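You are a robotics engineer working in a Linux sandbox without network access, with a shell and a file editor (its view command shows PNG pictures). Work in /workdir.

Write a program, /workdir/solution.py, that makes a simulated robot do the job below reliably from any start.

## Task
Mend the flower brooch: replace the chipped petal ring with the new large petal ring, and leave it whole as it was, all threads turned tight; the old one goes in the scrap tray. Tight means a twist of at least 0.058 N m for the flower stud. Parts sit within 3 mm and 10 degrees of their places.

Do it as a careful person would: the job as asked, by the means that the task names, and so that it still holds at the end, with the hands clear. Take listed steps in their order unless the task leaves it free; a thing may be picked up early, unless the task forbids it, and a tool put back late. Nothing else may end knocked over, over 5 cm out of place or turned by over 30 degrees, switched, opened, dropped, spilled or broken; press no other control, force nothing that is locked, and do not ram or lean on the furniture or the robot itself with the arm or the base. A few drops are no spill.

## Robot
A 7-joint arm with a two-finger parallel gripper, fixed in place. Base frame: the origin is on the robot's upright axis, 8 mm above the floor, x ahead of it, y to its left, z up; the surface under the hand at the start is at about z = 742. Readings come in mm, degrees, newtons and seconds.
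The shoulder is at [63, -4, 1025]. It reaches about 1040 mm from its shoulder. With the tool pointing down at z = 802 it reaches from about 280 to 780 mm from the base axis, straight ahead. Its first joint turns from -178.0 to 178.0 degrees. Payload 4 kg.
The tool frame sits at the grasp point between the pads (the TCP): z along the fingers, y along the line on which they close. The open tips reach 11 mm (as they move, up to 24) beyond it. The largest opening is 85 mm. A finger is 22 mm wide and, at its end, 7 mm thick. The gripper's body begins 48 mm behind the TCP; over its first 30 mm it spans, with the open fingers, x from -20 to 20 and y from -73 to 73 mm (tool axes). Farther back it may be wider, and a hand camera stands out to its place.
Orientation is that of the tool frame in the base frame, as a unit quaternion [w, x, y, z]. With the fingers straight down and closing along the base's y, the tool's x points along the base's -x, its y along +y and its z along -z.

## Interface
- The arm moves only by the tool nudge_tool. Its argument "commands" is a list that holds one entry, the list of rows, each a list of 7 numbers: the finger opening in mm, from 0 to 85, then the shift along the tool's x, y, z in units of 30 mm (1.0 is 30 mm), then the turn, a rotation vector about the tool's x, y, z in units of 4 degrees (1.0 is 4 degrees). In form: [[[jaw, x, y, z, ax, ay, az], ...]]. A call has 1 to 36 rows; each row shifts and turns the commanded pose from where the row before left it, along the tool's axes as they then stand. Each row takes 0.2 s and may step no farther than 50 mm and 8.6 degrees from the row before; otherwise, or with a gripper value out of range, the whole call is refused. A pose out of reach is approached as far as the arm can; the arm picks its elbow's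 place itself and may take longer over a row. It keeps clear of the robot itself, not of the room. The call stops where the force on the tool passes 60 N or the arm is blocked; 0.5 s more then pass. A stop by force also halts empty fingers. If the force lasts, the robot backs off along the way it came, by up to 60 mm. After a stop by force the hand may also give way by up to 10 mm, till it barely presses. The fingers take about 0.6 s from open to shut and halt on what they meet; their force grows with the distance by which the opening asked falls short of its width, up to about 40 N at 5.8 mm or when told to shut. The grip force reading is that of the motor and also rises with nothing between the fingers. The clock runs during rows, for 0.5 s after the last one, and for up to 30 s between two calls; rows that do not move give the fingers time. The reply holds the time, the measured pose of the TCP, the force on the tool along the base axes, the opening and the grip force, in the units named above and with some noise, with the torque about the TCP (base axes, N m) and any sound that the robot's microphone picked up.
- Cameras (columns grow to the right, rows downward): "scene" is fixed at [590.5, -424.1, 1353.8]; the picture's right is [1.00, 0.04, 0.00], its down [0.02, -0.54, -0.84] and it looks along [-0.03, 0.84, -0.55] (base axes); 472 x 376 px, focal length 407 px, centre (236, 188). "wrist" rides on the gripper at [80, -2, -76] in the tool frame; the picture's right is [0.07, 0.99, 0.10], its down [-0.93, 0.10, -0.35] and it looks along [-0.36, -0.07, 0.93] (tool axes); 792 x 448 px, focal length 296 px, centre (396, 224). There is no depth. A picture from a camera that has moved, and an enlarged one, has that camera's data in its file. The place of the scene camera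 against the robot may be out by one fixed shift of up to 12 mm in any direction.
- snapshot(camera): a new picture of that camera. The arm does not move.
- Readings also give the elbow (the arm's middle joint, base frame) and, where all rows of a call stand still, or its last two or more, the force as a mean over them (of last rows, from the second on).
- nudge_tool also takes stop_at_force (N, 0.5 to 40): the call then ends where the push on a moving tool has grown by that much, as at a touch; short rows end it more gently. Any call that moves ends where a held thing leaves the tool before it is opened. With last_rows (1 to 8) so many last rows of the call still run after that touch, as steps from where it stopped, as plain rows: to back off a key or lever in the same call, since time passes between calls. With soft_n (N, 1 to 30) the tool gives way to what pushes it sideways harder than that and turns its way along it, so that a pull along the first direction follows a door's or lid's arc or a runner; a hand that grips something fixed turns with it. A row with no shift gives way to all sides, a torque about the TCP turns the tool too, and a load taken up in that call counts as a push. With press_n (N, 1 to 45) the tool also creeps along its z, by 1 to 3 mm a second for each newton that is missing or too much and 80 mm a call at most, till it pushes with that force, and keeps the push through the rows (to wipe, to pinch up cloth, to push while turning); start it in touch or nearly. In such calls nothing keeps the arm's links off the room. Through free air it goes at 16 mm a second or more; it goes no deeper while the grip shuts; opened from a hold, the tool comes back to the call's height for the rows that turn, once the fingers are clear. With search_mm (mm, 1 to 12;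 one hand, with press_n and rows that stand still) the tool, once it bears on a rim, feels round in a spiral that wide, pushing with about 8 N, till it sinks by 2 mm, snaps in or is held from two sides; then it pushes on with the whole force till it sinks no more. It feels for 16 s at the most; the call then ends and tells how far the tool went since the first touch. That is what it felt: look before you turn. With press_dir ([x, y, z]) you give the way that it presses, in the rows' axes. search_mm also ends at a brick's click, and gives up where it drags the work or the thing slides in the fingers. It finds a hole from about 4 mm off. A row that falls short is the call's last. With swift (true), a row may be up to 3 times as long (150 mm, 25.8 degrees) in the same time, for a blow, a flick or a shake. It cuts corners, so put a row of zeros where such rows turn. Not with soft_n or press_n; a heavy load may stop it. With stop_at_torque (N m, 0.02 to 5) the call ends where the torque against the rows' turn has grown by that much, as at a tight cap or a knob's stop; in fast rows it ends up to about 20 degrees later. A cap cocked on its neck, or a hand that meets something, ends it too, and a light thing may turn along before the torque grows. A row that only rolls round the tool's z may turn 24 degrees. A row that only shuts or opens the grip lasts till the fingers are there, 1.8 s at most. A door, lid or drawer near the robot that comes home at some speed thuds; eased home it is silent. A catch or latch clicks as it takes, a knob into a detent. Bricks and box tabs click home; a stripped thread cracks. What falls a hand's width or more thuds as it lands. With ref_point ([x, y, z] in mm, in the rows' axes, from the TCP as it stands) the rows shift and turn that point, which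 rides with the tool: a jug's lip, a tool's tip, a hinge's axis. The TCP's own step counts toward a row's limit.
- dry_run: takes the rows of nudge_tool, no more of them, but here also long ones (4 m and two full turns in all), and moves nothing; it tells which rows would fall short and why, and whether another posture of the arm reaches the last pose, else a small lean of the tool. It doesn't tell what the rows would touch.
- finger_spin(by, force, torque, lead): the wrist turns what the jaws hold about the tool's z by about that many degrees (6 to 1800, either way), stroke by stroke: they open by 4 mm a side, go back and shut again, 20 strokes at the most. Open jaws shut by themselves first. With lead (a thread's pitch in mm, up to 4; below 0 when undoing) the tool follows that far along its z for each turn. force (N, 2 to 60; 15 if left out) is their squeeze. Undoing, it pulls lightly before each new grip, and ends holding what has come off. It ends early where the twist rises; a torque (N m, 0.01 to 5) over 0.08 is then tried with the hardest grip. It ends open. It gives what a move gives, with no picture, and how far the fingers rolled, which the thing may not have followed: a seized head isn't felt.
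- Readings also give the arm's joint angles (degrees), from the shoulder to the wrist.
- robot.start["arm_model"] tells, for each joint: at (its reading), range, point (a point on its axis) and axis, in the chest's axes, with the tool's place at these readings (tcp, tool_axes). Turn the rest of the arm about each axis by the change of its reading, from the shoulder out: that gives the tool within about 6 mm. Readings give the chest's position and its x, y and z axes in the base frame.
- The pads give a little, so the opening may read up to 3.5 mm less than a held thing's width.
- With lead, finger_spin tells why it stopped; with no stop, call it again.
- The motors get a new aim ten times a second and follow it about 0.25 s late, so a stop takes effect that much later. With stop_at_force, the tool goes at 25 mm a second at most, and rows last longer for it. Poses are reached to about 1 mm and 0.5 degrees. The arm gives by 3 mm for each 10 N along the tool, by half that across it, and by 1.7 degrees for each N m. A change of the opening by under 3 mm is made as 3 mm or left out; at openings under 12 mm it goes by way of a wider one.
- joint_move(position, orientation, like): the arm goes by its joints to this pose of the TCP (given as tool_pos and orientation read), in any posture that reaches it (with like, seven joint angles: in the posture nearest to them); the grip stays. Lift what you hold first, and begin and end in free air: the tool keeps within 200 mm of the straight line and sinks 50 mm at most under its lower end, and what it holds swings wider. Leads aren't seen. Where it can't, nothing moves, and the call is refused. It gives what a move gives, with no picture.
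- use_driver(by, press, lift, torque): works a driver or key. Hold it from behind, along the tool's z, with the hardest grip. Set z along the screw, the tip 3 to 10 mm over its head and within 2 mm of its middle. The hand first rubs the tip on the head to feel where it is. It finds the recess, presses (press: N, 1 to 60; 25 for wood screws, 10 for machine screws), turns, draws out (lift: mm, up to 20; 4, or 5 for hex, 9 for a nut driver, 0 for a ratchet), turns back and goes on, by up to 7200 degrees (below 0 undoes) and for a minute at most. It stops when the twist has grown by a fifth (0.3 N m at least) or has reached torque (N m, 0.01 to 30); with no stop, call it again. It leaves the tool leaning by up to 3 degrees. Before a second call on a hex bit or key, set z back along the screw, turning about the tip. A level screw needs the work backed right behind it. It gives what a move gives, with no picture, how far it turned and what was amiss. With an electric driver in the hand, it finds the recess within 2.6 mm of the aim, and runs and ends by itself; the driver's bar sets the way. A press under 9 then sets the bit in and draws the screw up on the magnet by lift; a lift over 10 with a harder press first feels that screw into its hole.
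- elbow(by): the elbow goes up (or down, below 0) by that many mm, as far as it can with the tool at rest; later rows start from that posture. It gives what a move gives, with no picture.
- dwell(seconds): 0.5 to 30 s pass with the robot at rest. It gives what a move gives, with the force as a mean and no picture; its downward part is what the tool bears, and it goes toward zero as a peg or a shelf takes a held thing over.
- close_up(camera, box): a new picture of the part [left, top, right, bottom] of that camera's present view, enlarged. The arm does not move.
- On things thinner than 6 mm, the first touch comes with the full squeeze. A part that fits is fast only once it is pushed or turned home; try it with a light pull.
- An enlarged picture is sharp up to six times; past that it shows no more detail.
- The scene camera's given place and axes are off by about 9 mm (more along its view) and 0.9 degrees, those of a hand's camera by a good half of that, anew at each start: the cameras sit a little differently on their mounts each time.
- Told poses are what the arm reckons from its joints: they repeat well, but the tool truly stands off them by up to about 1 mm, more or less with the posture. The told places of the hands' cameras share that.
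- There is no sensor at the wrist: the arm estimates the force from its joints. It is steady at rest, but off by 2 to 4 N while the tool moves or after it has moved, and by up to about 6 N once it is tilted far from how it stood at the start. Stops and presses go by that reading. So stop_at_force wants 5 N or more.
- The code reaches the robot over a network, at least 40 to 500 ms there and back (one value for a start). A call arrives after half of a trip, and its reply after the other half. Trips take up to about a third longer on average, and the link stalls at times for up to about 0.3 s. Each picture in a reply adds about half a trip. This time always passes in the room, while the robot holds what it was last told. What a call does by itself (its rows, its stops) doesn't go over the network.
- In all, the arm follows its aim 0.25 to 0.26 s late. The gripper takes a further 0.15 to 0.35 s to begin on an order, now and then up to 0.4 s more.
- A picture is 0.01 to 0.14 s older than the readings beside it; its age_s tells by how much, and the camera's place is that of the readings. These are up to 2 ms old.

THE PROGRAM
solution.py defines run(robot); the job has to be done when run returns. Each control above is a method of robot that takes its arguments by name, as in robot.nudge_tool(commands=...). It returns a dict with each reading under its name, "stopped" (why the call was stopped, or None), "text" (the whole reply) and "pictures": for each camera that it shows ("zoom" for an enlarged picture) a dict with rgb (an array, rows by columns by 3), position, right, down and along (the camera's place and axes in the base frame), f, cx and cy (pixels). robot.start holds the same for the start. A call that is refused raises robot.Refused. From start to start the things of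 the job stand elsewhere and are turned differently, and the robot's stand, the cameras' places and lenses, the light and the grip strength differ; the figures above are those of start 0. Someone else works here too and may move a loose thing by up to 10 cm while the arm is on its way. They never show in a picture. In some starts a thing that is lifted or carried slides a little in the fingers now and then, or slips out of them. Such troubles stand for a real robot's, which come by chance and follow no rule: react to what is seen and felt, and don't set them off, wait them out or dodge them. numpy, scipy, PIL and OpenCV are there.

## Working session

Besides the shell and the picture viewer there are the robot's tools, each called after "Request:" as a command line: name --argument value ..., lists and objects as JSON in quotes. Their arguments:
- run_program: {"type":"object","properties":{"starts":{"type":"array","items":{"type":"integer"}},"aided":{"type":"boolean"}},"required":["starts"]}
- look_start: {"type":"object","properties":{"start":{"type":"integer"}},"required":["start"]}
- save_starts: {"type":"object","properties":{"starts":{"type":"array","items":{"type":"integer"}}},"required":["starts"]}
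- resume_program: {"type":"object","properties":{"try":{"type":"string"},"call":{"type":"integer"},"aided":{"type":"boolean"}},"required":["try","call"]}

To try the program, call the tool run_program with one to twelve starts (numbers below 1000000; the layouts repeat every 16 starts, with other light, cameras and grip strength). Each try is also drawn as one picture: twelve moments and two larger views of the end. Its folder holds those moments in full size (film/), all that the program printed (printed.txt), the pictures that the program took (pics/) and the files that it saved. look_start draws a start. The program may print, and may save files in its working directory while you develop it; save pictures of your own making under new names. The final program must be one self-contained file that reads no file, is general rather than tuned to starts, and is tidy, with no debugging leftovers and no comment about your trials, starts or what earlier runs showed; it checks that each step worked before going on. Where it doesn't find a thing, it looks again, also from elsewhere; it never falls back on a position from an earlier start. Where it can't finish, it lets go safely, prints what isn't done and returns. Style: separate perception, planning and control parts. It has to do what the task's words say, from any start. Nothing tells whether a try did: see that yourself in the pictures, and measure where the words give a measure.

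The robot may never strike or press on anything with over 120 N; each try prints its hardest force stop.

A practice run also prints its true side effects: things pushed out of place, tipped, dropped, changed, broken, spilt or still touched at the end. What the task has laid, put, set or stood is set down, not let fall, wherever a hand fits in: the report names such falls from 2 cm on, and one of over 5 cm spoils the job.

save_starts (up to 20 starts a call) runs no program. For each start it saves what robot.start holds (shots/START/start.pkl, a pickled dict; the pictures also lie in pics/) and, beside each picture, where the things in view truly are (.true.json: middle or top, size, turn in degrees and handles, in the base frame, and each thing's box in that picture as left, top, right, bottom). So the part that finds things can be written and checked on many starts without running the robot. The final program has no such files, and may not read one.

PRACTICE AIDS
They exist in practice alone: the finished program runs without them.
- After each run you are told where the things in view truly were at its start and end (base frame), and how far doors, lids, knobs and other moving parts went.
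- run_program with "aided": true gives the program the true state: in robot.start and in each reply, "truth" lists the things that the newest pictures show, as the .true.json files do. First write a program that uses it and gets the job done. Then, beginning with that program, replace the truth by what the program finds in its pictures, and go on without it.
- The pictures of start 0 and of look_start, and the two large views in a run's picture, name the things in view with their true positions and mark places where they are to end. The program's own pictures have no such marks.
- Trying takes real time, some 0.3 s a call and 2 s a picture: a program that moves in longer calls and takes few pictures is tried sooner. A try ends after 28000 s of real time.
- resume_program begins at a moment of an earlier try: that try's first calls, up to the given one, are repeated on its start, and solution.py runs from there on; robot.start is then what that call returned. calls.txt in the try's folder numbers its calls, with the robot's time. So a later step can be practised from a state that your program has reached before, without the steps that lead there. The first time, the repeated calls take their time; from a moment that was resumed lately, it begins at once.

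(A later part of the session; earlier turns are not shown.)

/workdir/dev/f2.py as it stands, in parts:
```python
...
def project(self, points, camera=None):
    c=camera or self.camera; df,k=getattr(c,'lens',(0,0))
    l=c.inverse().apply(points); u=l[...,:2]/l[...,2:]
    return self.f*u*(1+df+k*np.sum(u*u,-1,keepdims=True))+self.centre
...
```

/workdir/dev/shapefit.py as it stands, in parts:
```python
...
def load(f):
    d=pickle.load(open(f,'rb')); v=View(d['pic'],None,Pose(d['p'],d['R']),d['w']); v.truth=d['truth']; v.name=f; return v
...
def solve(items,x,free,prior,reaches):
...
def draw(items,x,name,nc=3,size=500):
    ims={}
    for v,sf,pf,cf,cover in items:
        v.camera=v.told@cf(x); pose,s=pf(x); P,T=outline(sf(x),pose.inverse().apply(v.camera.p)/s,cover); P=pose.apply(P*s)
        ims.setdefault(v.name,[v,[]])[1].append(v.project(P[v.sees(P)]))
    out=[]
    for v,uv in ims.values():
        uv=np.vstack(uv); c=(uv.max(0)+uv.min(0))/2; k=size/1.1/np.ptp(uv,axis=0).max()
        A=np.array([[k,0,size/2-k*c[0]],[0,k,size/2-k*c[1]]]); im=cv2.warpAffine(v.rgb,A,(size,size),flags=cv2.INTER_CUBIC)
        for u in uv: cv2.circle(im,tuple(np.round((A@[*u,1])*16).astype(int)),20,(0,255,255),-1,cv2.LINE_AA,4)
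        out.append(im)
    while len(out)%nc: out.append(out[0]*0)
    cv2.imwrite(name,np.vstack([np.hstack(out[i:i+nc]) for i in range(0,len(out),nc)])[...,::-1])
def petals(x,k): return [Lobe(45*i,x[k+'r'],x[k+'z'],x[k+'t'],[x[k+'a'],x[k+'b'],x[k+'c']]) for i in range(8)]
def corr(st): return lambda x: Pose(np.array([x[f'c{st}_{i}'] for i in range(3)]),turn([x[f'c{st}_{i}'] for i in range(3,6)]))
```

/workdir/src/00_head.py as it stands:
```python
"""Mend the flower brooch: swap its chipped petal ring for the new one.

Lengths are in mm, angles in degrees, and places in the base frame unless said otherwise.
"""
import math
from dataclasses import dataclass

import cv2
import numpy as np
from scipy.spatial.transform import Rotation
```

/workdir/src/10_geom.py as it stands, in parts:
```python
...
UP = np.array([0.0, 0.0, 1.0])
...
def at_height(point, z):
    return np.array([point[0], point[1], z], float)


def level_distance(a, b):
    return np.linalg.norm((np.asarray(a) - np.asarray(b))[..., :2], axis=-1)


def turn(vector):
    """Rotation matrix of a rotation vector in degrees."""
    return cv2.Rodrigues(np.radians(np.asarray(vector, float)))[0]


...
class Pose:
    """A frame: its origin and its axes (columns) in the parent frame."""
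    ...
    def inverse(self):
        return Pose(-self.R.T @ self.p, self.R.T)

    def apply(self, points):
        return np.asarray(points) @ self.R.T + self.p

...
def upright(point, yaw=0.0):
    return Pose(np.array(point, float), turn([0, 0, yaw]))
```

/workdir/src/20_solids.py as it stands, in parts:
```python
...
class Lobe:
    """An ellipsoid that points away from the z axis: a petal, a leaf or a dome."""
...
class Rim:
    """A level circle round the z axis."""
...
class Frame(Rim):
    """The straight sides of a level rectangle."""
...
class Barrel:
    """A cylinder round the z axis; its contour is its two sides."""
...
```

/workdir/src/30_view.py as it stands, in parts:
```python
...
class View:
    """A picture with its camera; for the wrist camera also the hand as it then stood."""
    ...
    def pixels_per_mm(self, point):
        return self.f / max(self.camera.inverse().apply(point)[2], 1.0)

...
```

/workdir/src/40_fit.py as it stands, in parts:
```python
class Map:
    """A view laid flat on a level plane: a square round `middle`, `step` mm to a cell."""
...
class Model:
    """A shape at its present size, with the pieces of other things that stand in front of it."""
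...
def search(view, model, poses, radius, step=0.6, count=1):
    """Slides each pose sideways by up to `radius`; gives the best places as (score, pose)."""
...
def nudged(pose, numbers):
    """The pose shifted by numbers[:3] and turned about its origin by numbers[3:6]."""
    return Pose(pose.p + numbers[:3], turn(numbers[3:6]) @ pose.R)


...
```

View /workdir/pics/m.png

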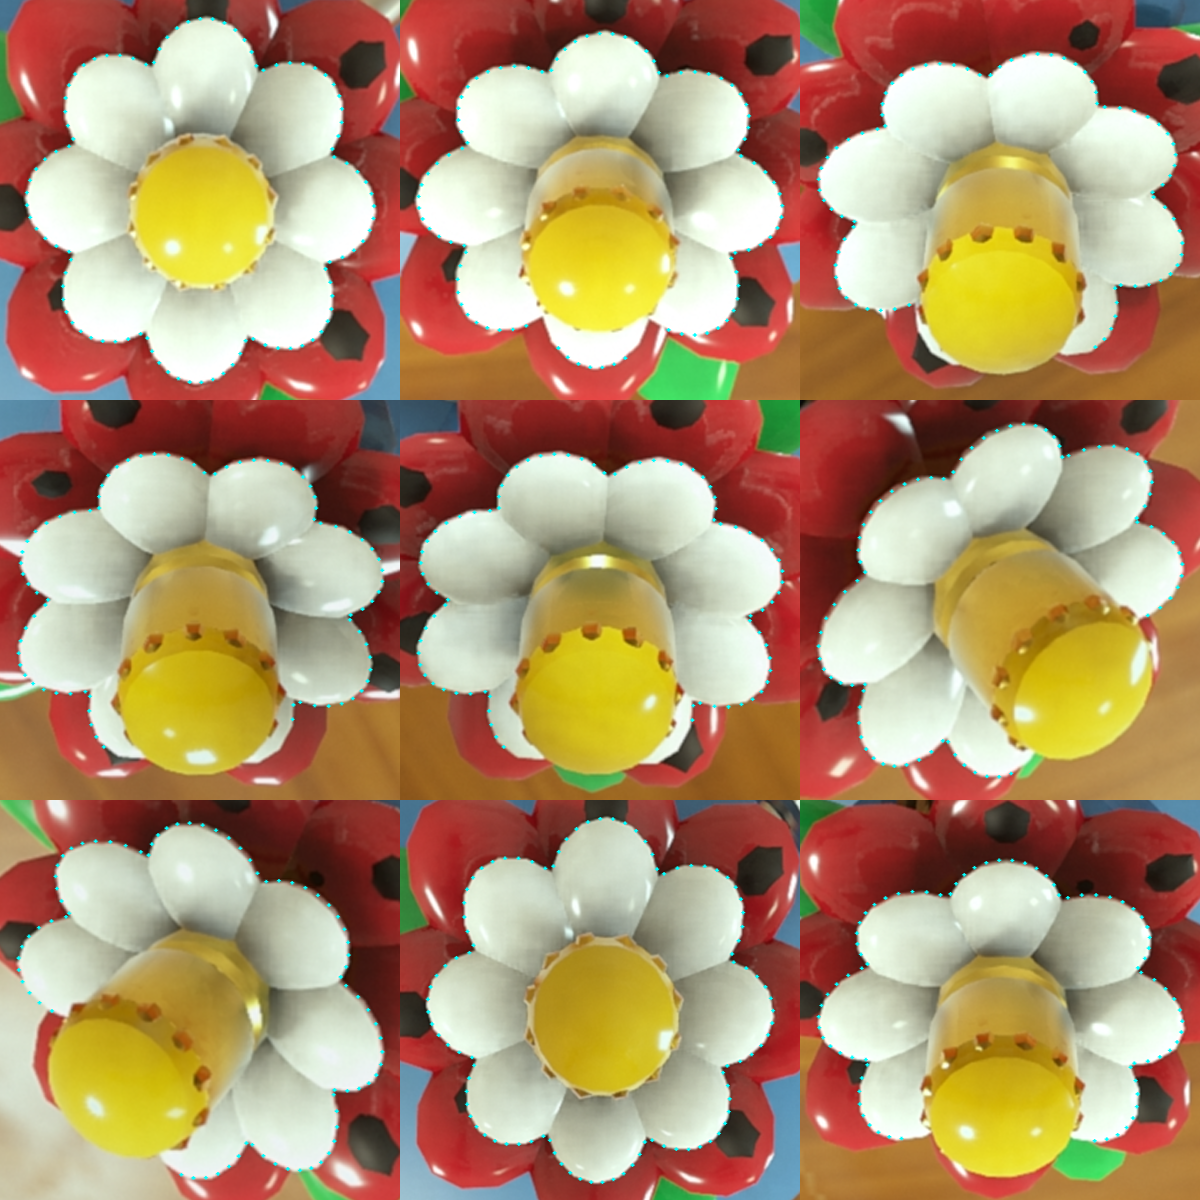

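```bash
cd /workdir; ls runs/004_start0/*.pkl runs/005_start0/*.pkl | tr '\n' ' '; cat > dev/f4.py <<'E'
exec(open('/workdir/dev/shapefit.py').read()); exec(open('/workdir/src/40_fit.py').read())
x=pickle.load(open('/workdir/dev/x1.pkl','rb')); x.update(wr=11.8,wt=18.1,wa=6.8,wb=5.6,wc=1.6)
VS={}
for st,sc in ((0,0.983),):
    vs=[load(f) for f in sorted(glob.glob(f'/workdir/runs/007_start{st}/v00[678]*cal.pkl')+glob.glob(f'/workdir/runs/007_start{st}/v*_far.pkl'))]
    import json
    from PIL import Image
    for n in ('005','008','012','015'):
        d=json.load(open(f'/workdir/runs/002_start0/pics/{n}_zoom.json')); d['rgb']=np.array(Image.open(f'/workdir/runs/002_start0/pics/{n}_zoom.png').convert('RGB')); v=View(d); v.name=n; vs.append(v)
    t=vs[0].truth['small petal ring']; p0=at_height(t['centre'],t['foot_top_z'][0])
    m=Model(petals(x,'w'),sc,[Barrel(8,0,24)])
    hits=[search(v,m,[upright(p0+[0,0,dz],t['yaw']) for dz in(-8,0,8)],25)[0] for v in vs]
    uv=[v.project(h[1].p+5*UP) for v,h in zip(vs,hits)]
    def res(z): return np.concatenate([(v.project(p0+5*UP+z[6:],v.told@Pose(z[:3],turn(z[3:6])))-u)/v.pixels_per_mm(p0)/.4 for v,u in zip(vs,uv)]+[z[:6]/[5,5,5,.5,.5,.5]])
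    r=least_squares(res,np.zeros(9)); z=r.x; print(z,r.cost)
    x.update({f'c{st}_{i}':z[i] for i in range(6)}); x.update({f'x{st}':p0[0]+z[6],f'y{st}':p0[1]+z[7],f'z{st}':p0[2]+z[8],f'a{st}':t['yaw'],f's{st}':sc})
    pr={f'c{st}_{i}':(0,5 if i<3 else .5) for i in range(6)}
    pf=lambda x,st=st:(upright([x[f'x{st}'],x[f'y{st}'],x[f'z{st}']],x[f'a{st}']),x[f's{st}'])
    it=[(v,lambda x:petals(x,'w'),pf,corr(st),[Barrel(8,0,24)]) for v in vs]
    fr=[f'c{st}_{i}' for i in range(6)]+[f'{k}{st}' for k in 'xyzas']
    solve(it,x,fr,pr,[2,1.5,1,.7]); print(np.array([x[k] for k in fr]),x['s0'])
    VS[0]=vs
for st in (7,4,10,5,2): VS[st]=[load(f) for f in sorted(glob.glob(f'/workdir/runs/007_start{st}/v*cal.pkl')+glob.glob(f'/workdir/runs/007_start{st}/v*_far.pkl'))]
def P(st,dz): return lambda x:(upright([x[f'x{st}'],x[f'y{st}'],x[f'z{st}']+dz*x[f's{st}']],x[f'a{st}']),x[f's{st}'])
def show(fr): print({k:round(float(x[k]),2) for k in fr})
x.update(Lr=16,Lz=6,Lt=18,La=11.7,Lb=7.5,Lc=1.6)
W=lambda dz:[Lobe(45*i,11.8,5+dz,18,[7.5,6.3,2]) for i in range(8)]+[Barrel(8,dz,24+dz)]
it=[(v,lambda x:petals(x,'L'),P(st,-9),corr(st),W(9)) for st in (4,5,0) for v in VS[st]]
fr=['Lr','Lz','Lt','La','Lb','Lc']; solve(it,x,fr,{},[2,1.5,1,.7]); show(fr)
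L=lambda dz:[Lobe(45*i,x['Lr'],x['Lz']+dz,x['Lt'],[x['La']+.5,x['Lb']+.5,2]) for i in range(8)]
x.update(br=50,bz=12)
it2=[(v,lambda x:[Rim(x['br'],x['bz'],60)],P(st,-72.8),corr(st),W(72.8)+L(63.8)+[Barrel(20,20,64)]) for st in (4,5,0) for v in VS[st]]
fr=['br','bz']; solve(it2,x,fr,{},[4,4,2,1.5,1,.7]); show(fr)
x.update(la=125,lb=-125,lr=24,lz=60,lt=0,lA=15,lB=7.5,lC=1.5)
# leaf directions from green pixels
v=VS[4][0]; v.camera=v.told@corr(4)(x); pose,s=P(4,-72.8)(x); mp=Map(v,pose.p+60*UP,50,.5); g=pose.inverse().apply(mp.points[mp.lab[...,1]<-30]); ang=np.degrees(np.arctan2(g[:,1],g[:,0])); h,e=np.histogram(ang,36,(-180,180)); print([(int(a),int(b)) for a,b in zip(e,h) if b],np.hypot(g[:,0],g[:,1]).max())
pickle.dump(x,open('/workdir/dev/x2.pkl','wb'))
draw(it[:6]+it2[:6],x,'/workdir/pics/m.png',size=500)
E
time python3 dev/f4.py
```

```text
runs/004_start0/v001_spun.pkl runs/004_start0/v002_spun.pkl runs/004_start0/v003_studheld.pkl runs/004_start0/v004_nostud.pkl runs/004_start0/v005_studdown.pkl runs/004_start0/v006_studpark.pkl runs/004_start0/v007_wgrip.pkl runs/004_start0/v008_wheld.pkl runs/004_start0/v009_wdown.pkl runs/004_start0/v010_wpark.pkl runs/004_start0/v011_chip.pkl runs/004_start0/v012_cgrip.pkl runs/004_start0/v013_cheld.pkl runs/004_start0/v014_post.pkl runs/004_start0/v015_post.pkl runs/005_start0/v001_ngrip.pkl runs/005_start0/v002_nheld.pkl runs/005_start0/v003_non.pkl runs/005_start0/v004_wheld.pkl runs/005_start0/v005_won.pkl runs/005_start0/v006_sheld.pkl runs/005_start0/v007_son.pkl runs/005_start0/v008_spun.pkl runs/005_start0/v009_spun.pkl runs/005_start0/v010_spun.pkl [-2.13 -1.31 -0.54  0.06 -0.12 -0.23  0.49 -0.73 -0.45] 1.6641434537667548
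med [0.03 0.07 0.21 0.17 0.04 0.01 0.15 0.21]
[ -1.43  -1.56  -0.63   0.06  -0.36  -0.09 583.41 285.4  813.42 -34.14   0.98] 0.9834989439245717
med [0.03 0.08 0.05 0.07 0.07 0.05 0.09 0.05 0.16 0.03 0.06 0.04 0.11 0.05 0.05 0.05 0.04 0.06 0.03 0.06 0.2  0.19 0.05 0.02 0.15 0.11]
{'Lr': 15.93, 'Lz': 6.2, 'Lt': 18.79, 'La': 11.45, 'Lb': 8.19, 'Lc': 1.12}
med [0.05 0.06 0.1  0.2  0.21 0.05 0.05 0.07 0.12 0.05 0.12 0.05 0.08 0.15 0.1  0.11 0.07 0.08 0.07 0.12 0.21 0.08 0.05 0.11 0.21 0.08]
{'br': 50.05, 'bz': 11.83}
[(-170, 153), (-160, 318), (-150, 126), (-40, 102), (-30, 297), (-20, 141)] 38.2785840908464
real	0m6.348s
user	0m8.249s
sys	0m0.246s
```

View /workdir/pics/m.png

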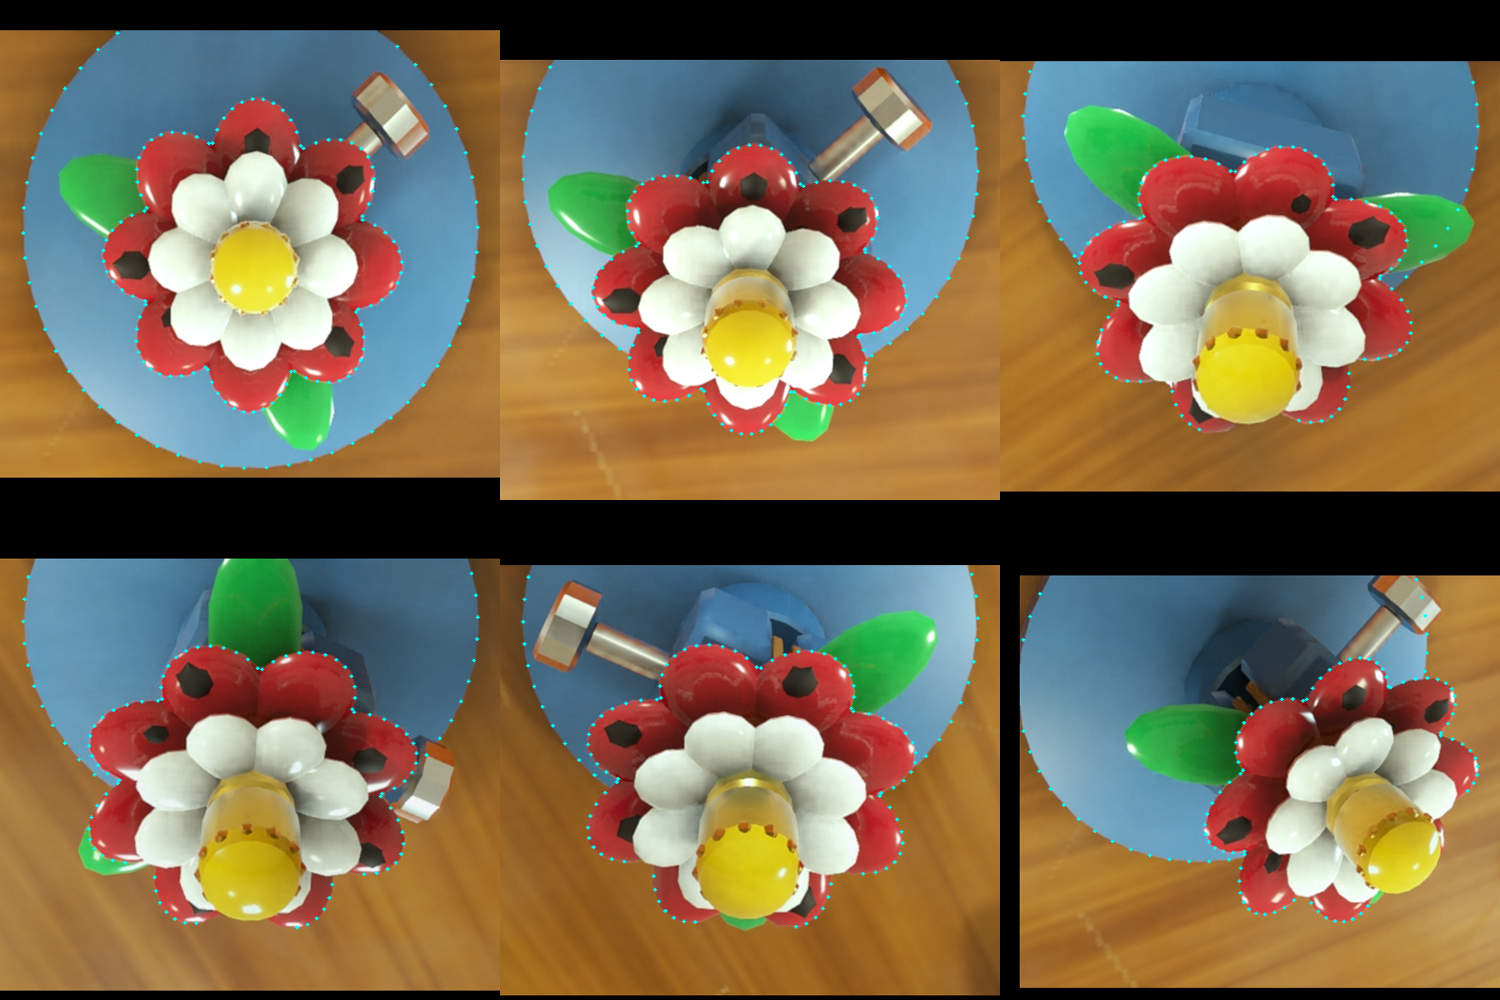

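```bash
cd /workdir; cat > dev/f5.py <<'E'
exec(open('/workdir/dev/shapefit.py').read()); exec(open('/workdir/src/40_fit.py').read())
import json
from PIL import Image
x=pickle.load(open('/workdir/dev/x2.pkl','rb'))
VS={}
def old(n):
    d=json.load(open(f'/workdir/runs/002_start0/pics/{n}_zoom.json')); d['rgb']=np.array(Image.open(f'/workdir/runs/002_start0/pics/{n}_zoom.png').convert('RGB')); v=View(d); v.name=n; return v
VS[0]=[old(n) for n in ('005','008','012','015')]
for st in (7,4,10,5,2): VS[st]=[load(f) for f in sorted(glob.glob(f'/workdir/runs/007_start{st}/v*cal.pkl')+glob.glob(f'/workdir/runs/007_start{st}/v*_far.pkl'))]
def P(st,dz): return lambda x:(upright([x[f'x{st}'],x[f'y{st}'],x[f'z{st}']+dz*x[f's{st}']],x[f'a{st}']),x[f's{st}'])
def show(fr): print({k:round(float(x[k]),2) for k in fr})
def G(r,n): return load(glob.glob(f'/workdir/runs/00{r}_start0/v{n:03d}*')[0])
W=lambda dz:[Lobe(45*i,11.8,5+dz,18,[7.5,6.3,2]) for i in range(8)]+[Barrel(8,dz,24+dz)]
L=lambda dz:[Lobe(45*i,x['Lr'],x['Lz']+dz,x['Lt'],[x['La']+.5,x['Lb']+.5,2]) for i in range(8)]
x.update(la=-25,lb=-155,lr=24,lz=60,lt=0,lA=14.5,lB=7.5,lC=1.5)
lv=lambda x:[Lobe(x[k],x['lr'],x['lz'],x['lt'],[x['lA'],x['lB'],x['lC']]) for k in('la','lb')]
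post=[G(4,14),G(4,15)]
it=[(v,lv,P(0,-72.8),corr(0),[Barrel(14,60,64)]) for v in post]+[(v,lv,P(st,-72.8),corr(st),W(72.8)+L(63.8)+[Barrel(14,60,64)]) for st in (4,5,0) for v in VS[st]]
fr=['la','lb','lr','lz','lt','lA','lB','lC']; solve(it,x,fr,{},[3,2,1.5,1,.7]); show(fr)
x.update(dr=12.5,dz=63.2,pr=1.6,pz=85.5)
dv=lambda x:[Rim(x['dr'],x['dz']),Barrel(x['pr'],64,85.5,12),Lobe(0,0,x['pz'],0,[x['pr'],x['pr'],1.3],12)]
it1=[(v,dv,P(0,-72.8),corr(0),[]) for v in post]
fr=['dr','dz','pr','pz']; solve(it1,x,fr,{},[1.5,1,.7]); show(fr)
# hubs
def free(name,p,yaw,st):
    for i in range(6): x[f'{name}{i}']=0
    return lambda x:(nudged(upright(p,yaw),np.array([x[f'{name}{i}'] for i in range(6)])),x[f's{st}'])
itn=[]
for st in (4,5,10,7,2):
    vs=[load(f) for f in sorted(glob.glob(f'/workdir/runs/007_start{st}/v*_new.pkl')+glob.glob(f'/workdir/runs/007_start{st}/v*_nfar.pkl'))]
    t=vs[-1].truth['large petal ring']; pf=free(f'n{st}',np.array(t['centre'])-5.3*UP,t['yaw'],st)
    ii=[(v,lambda x:petals(x,'L'),pf,corr(st),[Barrel(7,0,9)]) for v in vs]
    fr=[f'n{st}{i}' for i in range(6)]; solve(ii,x,fr,{},[3,2,1.5,1,.7]); print(np.array([x[k] for k in fr]),t['tilt'])
    itn+=ii
x.update(hr=6.2,hz=8.8,ir=2.3,iz=8.2,Hr=7,Hz=7.3,Ir=2.3,Iz=7)
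hub=lambda x:[Rim(x['hr'],x['hz'],24),Rim(x['ir'],x['iz'],12)]
ith=[(v,hub,pf,cf,[]) for v,_,pf,cf,_ in itn]
fr=['hr','hz','ir','iz']; solve(ith,x,fr,{},[1,.7,.5]); show(fr)
itw=[]
for k,(v,p) in enumerate(((G(4,10),[470,250,742]),(G(4,4),[583,286,813.5]),(G(4,8),[582.5,286.5,839]),(G(4,9),[470,250,742]))):
    pf=free(f'w{k}_',np.array(p,float),-34,0); ii=[(v,lambda x:petals(x,'w'),pf,corr(0),[Barrel(7.5,0,8)])]
    fr=[f'w{k}_{i}' for i in range(6)]; solve(ii,x,fr,{},[2,1.5,1,.7]); print(np.array([x[k] for k in fr]), (v.tool.inverse()@pf(x)[0]).p); itw+=ii
Hub=lambda x:[Rim(x['Hr'],x['Hz'],24),Rim(x['Ir'],x['Iz'],12)]
itH=[(v,Hub,pf,cf,[]) for v,_,pf,cf,_ in itw]
fr=['Hr','Hz','Ir','Iz']; solve(itH,x,fr,{},[1,.7,.5]); show(fr)
x.update(sr=7.05,sh=12,ds=6.6,dc=3.5,dh=12.8)
sv=lambda x:[Barrel(x['sr'],0,x['sh'],8),Rim(x['sr'],0.0),Rim(x['sr'],x['sh']),Lobe(0,0,x['dh'],0,[x['ds'],x['ds'],x['dc']])]
its=[(v,sv,P(st,7.9),corr(st),[]) for st,v in ((0,VS[0][3]),(4,VS[4][2]),(4,VS[4][5]),(4,VS[4][7]))]
its+=[(G(4,6),sv,free('sp',np.array([520,201,742.]),0,0),corr(0),[]),(G(4,3),sv,free('sh',np.array([584,285,861.]),0,0),corr(0),[])]
pickle.dump(x,open('/workdir/dev/x3.pkl','wb'))
draw(it1+ith[1:3]+itH[0:3:2]+its,x,'/workdir/pics/m.png',nc=4,size=400)
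E
sed -i 's/k=size\/1.1/k=size\/1.3/' dev/shapefit.py
time python3 dev/f5.py
```

```text
med [0.09 0.11 0.05 0.04 0.06 0.07 0.13 0.04 0.04 0.04 0.17 0.03 0.08 0.02 0.13 0.04 0.05 0.03 0.04 0.04 0.04 0.03 0.16 0.05]
{'la': -25.02, 'lb': -155.05, 'lr': 23.1, 'lz': 59.32, 'lt': 0.42, 'lA': 15.23, 'lB': 7.6, 'lC': 0.03}
med [0.17 0.07]
{'dr': 12.5, 'dz': 62.75, 'pr': 1.79, 'pz': 85.98}
med [0.12 0.06 0.04]
[ 0.81  0.46 -0.06  6.37 -0.77 -0.13] 6
med [0.08 0.08 0.11]
[ 0.09  0.21  0.7  -0.22 -0.   -0.  ] 0
med [0.05 0.27 0.05]
[ 0.33  0.08  0.19  0.24 -0.25  0.39] 0
med [0.06 0.06 0.18]
[-0.6  -0.29  0.19  0.    0.26  0.39] 0
med [0.03]
[-0.79  0.71  0.27 -0.19  0.17 -0.51] 0
med [0.09 0.07 0.04 0.06 0.07 0.15 0.03 0.19 0.05 0.04 0.05 0.22 0.04]
{'hr': 5.94, 'hz': 9.05, 'ir': 2.35, 'iz': 8.01}
med [0.02]
[-0.26 -0.01 -0.24  0.12 -0.19 -0.05] [-0.45  0.09 48.14]
med [0.01]
[ 0.3  -0.65 -0.14  0.06 -0.09 -0.1 ] [ 0.04  1.93 86.93]
med [0.05]
[-0.23 -0.08 -1.08  0.05  0.42  0.07] [-0.69 -0.15 26.98]
med [0.02]
[-0.35 -0.03  0.01  0.16 -0.12 -0.01] [-0.54  0.12 26.29]
med [0.04 0.04 0.09 0.03]
{'Hr': 6.69, 'Hz': 6.65, 'Ir': 2.41, 'Iz': 6.78}
real	0m4.679s
user	0m4.535s
sys	0m0.336s
```

View /workdir/pics/m.png

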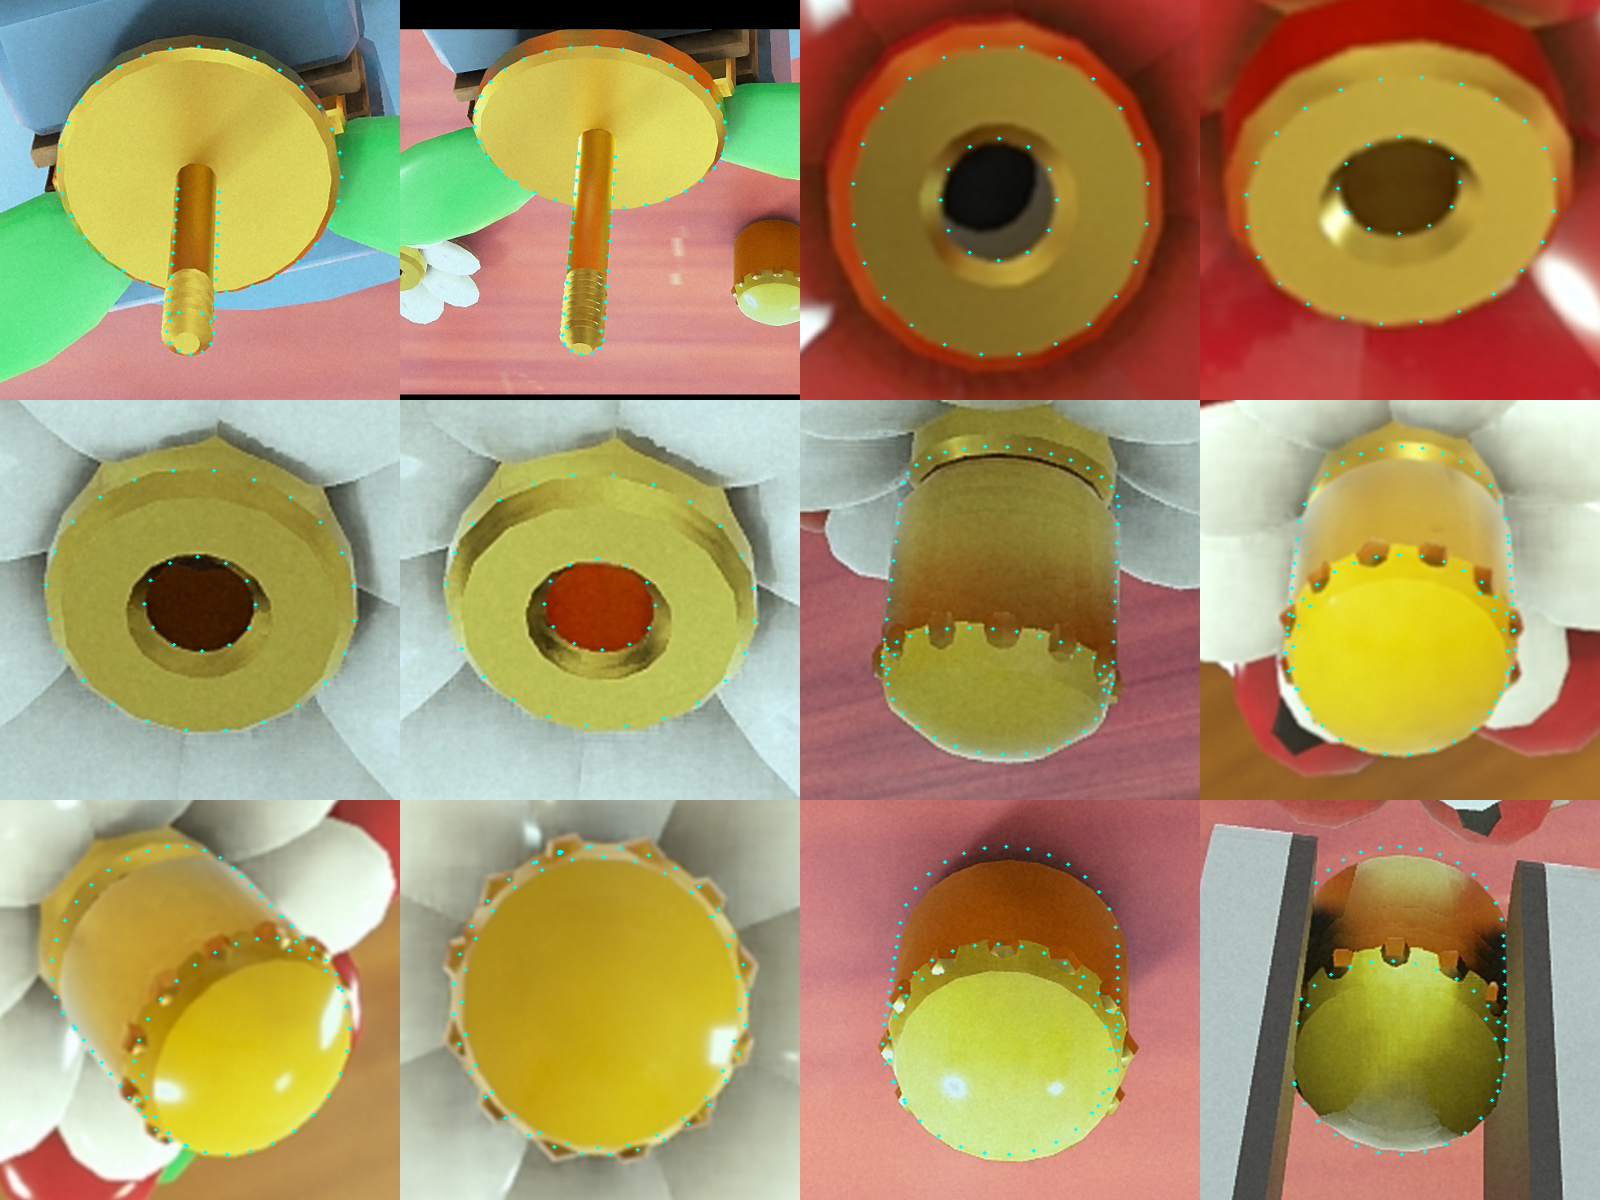

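```bash
cd /workdir; python3 - <<'E'
s=open('dev/f5.py').read()
s=s[:s.index("x.update(la=")]+s[s.index("def free("):s.index("itn=[]")]+'''
x.update(sr=7.0,sh=12,ds=6.4,dc=3.3,dh=13,lo=0.8)
sv=lambda x:[Barrel(x['sr'],x['lo'],x['sh'],8),Rim(x['sr'],x['lo']),Rim(x['sr'],x['sh']),Rim(x['ds'],x['dh']),Lobe(0,0,x['dh'],0,[x['ds'],x['ds'],x['dc']])]
its=[(v,sv,P(st,7.6),corr(st),[]) for st in (4,5,7) for v in VS[st]]
fr=['sr','sh','ds','dc','dh','lo']; solve(its,x,fr,{},[1,.7,.5]); show(fr)
i2=[(G(4,6),sv,free('sp',np.array([520,201,742.]),0,0),corr(0),[]),(G(4,3),sv,free('sh_',np.array([584,285,861.]),0,0),corr(0),[]),(G(4,5),sv,free('sd',np.array([520,201,742.]),0,0),corr(0),[])]
for i,k in zip(i2,('sp','sh_','sd')):
    fr=[f'{k}{j}' for j in range(5)]; solve([i],x,fr,{f'{k}3':(0,1),f'{k}4':(0,1)},[1.5,1,.7,.5]); show(fr); print((i[0].tool.inverse()@i[2](x)[0]).p)
draw(its[1:9:2]+[its[-1]]+i2,x,'/workdir/pics/m.png',nc=4,size=380)
'''
open('dev/f6.py','w').write(s)
E
python3 dev/f6.py
cat > dev/d1.py <<'E'
exec(open('/workdir/dev/shapefit.py').read()); exec(open('/workdir/src/40_fit.py').read())
import time
RING=[Lobe(45*i,15.93,6.2,18.8,[11.45,8.19,1.2]) for i in range(8)]+[Rim(5.95,9.05,24),Rim(2.35,8.1,12),Barrel(6.75,0,8.2)]
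out=[]
for st in range(12):
    v=load(glob.glob(f'/workdir/runs/007_start{st}/v001*')[0]); T=load(sorted(glob.glob(f'/workdir/runs/007_start{st}/v00[1-4]*'))[-1]).truth
    z=T['brooch vise']['foot_top_z'][0]; c=at_height(T['brooch vise']['centre'],z); sc=T['brooch vise']['size'][0]/100
    t0=time.time()
    for name,m,ps,step in (('brooch scrap',Model([Frame(113,94,21)]),[upright(c,a) for a in range(0,180,4)],2),('petal holder',Model([Frame(86,86,11)],sc),[upright(c,a) for a in range(0,90,4)],1.5),('large petal ring',Model(RING,sc),[upright(at_height(v.camera.p,z+h),a) for a in range(0,45,5) for h in (0,11)],1)):
        hs=search(v,m,ps,360,step,3); t=T.get(name); p=t.get('centre',t.get('top')) if t else [0,0,0]
        print(st,name,[(round(float(s),2),int(level_distance(h.p,p))) for s,h in hs],end=' | ')
    print(round(time.time()-t0,1))
    mp=Map(v,c,330,2.0); im=(cv2.cvtColor(mp.lab,cv2.COLOR_Lab2BGR)*255*mp.seen[...,None]).astype(np.uint8); out.append(im)
cv2.imwrite('/workdir/pics/m2.png',np.vstack([np.hstack(out[i:i+4]) for i in (0,4,8)]))
E
python3 dev/d1.py
```

```text
med [0.06 0.09 0.04 0.06 0.05 0.04 0.07 0.1  0.12 0.09 0.07 0.07 0.15 0.08 0.03 0.03 0.09 0.04 0.07 0.07 0.09 0.07 0.08 0.07 0.06 0.06 0.2 ]
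{'sr': 7.23, 'sh': 11.49, 'ds': 6.57, 'dc': 0.02, 'dh': 14.09, 'lo': 1.92}
med [0.02]
{'sp0': 0.11, 'sp1': -0.48, 'sp2': -0.25, 'sp3': -0.02, 'sp4': -0.11}
[ 0.67 -0.51 58.35]
med [0.03]
{'sh_0': -0.07, 'sh_1': 0.21, 'sh_2': -0.75, 'sh_3': 0.15, 'sh_4': -0.26}
[-0.28 -0.24 28.14]
med [0.03]
{'sd0': 0.08, 'sd1': -0.46, 'sd2': -0.27, 'sd3': 0.12, 'sd4': 0.75}
[ 0.19 -0.27 27.27]
0 brooch scrap [(0.9, 5), (0.7, 18), (0.57, 22)] | 0 petal holder [(0.76, 5), (0.64, 383), (0.55, 408)] | 0 large petal ring [(0.65, 11), (0.47, 189), (0.41, 200)] | 3.2
1 brooch scrap [(0.9, 3), (0.45, 190), (0.44, 393)] | 1 petal holder [(0.63, 402), (0.6, 416), (0.52, 7)] | 1 large petal ring [(0.48, 237), (0.43, 254), (0.41, 237)] | 3.1
2 brooch scrap [(0.87, 1), (0.51, 374), (0.47, 388)] | 2 petal holder [(0.73, 4), (0.59, 312), (0.57, 384)] | 2 large petal ring [(0.62, 2), (0.56, 171), (0.39, 183)] | 3.1
3 brooch scrap [(0.86, 4), (0.5, 19), (0.48, 11)] | 3 petal holder [(0.67, 405), (0.6, 439), (0.51, 447)] | 3 large petal ring [(0.43, 139), (0.42, 158), (0.4, 142)] | 3.1
4 brooch scrap [(0.92, 9), (0.66, 9), (0.63, 18)] | 4 petal holder [(0.9, 3), (0.58, 400), (0.57, 429)] | 4 large petal ring [(0.64, 1), (0.52, 240), (0.35, 227)] | 3.1
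5 brooch scrap [(0.46, 205), (0.45, 316), (0.45, 321)] | 5 petal holder [(0.49, 254), (0.43, 3), (0.4, 275)] | 5 large petal ring [(0.67, 3), (0.49, 276), (0.41, 288)] | 3.1
6 brooch scrap [(0.62, 6), (0.46, 14), (0.44, 16)] | 6 petal holder [(0.6, 427), (0.59, 443), (0.57, 404)] | 6 large petal ring [(0.46, 122), (0.4, 2), (0.39, 135)] | 3.2
7 brooch scrap [(0.93, 7), (0.68, 354), (0.66, 11)] | 7 petal holder [(0.82, 8), (0.79, 366), (0.63, 362)] | 7 large petal ring [(0.65, 6), (0.47, 187), (0.41, 202)] | 2.9
8 brooch scrap [(0.87, 6), (0.46, 246), (0.46, 166)] | 8 petal holder [(0.73, 335), (0.64, 364), (0.49, 197)] | 8 large petal ring [(0.47, 238), (0.38, 244), (0.33, 222)] | 2.9
9 brooch scrap [(0.85, 11), (0.65, 7), (0.56, 27)] | 9 petal holder [(0.95, 6), (0.66, 356), (0.59, 399)] | 9 large petal ring [(0.58, 14), (0.52, 294), (0.34, 296)] | 3.1
10 brooch scrap [(0.93, 9), (0.64, 25), (0.54, 331)] | 10 petal holder [(0.8, 10), (0.62, 330), (0.61, 349)] | 10 large petal ring [(0.72, 3), (0.45, 205), (0.43, 213)] | 3.0
11 brooch scrap [(0.94, 5), (0.6, 25), (0.51, 21)] | 11 petal holder [(0.85, 415), (0.67, 441), (0.58, 413)] | 11 large petal ring [(0.74, 6), (0.47, 231), (0.4, 244)] | 3.0
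```

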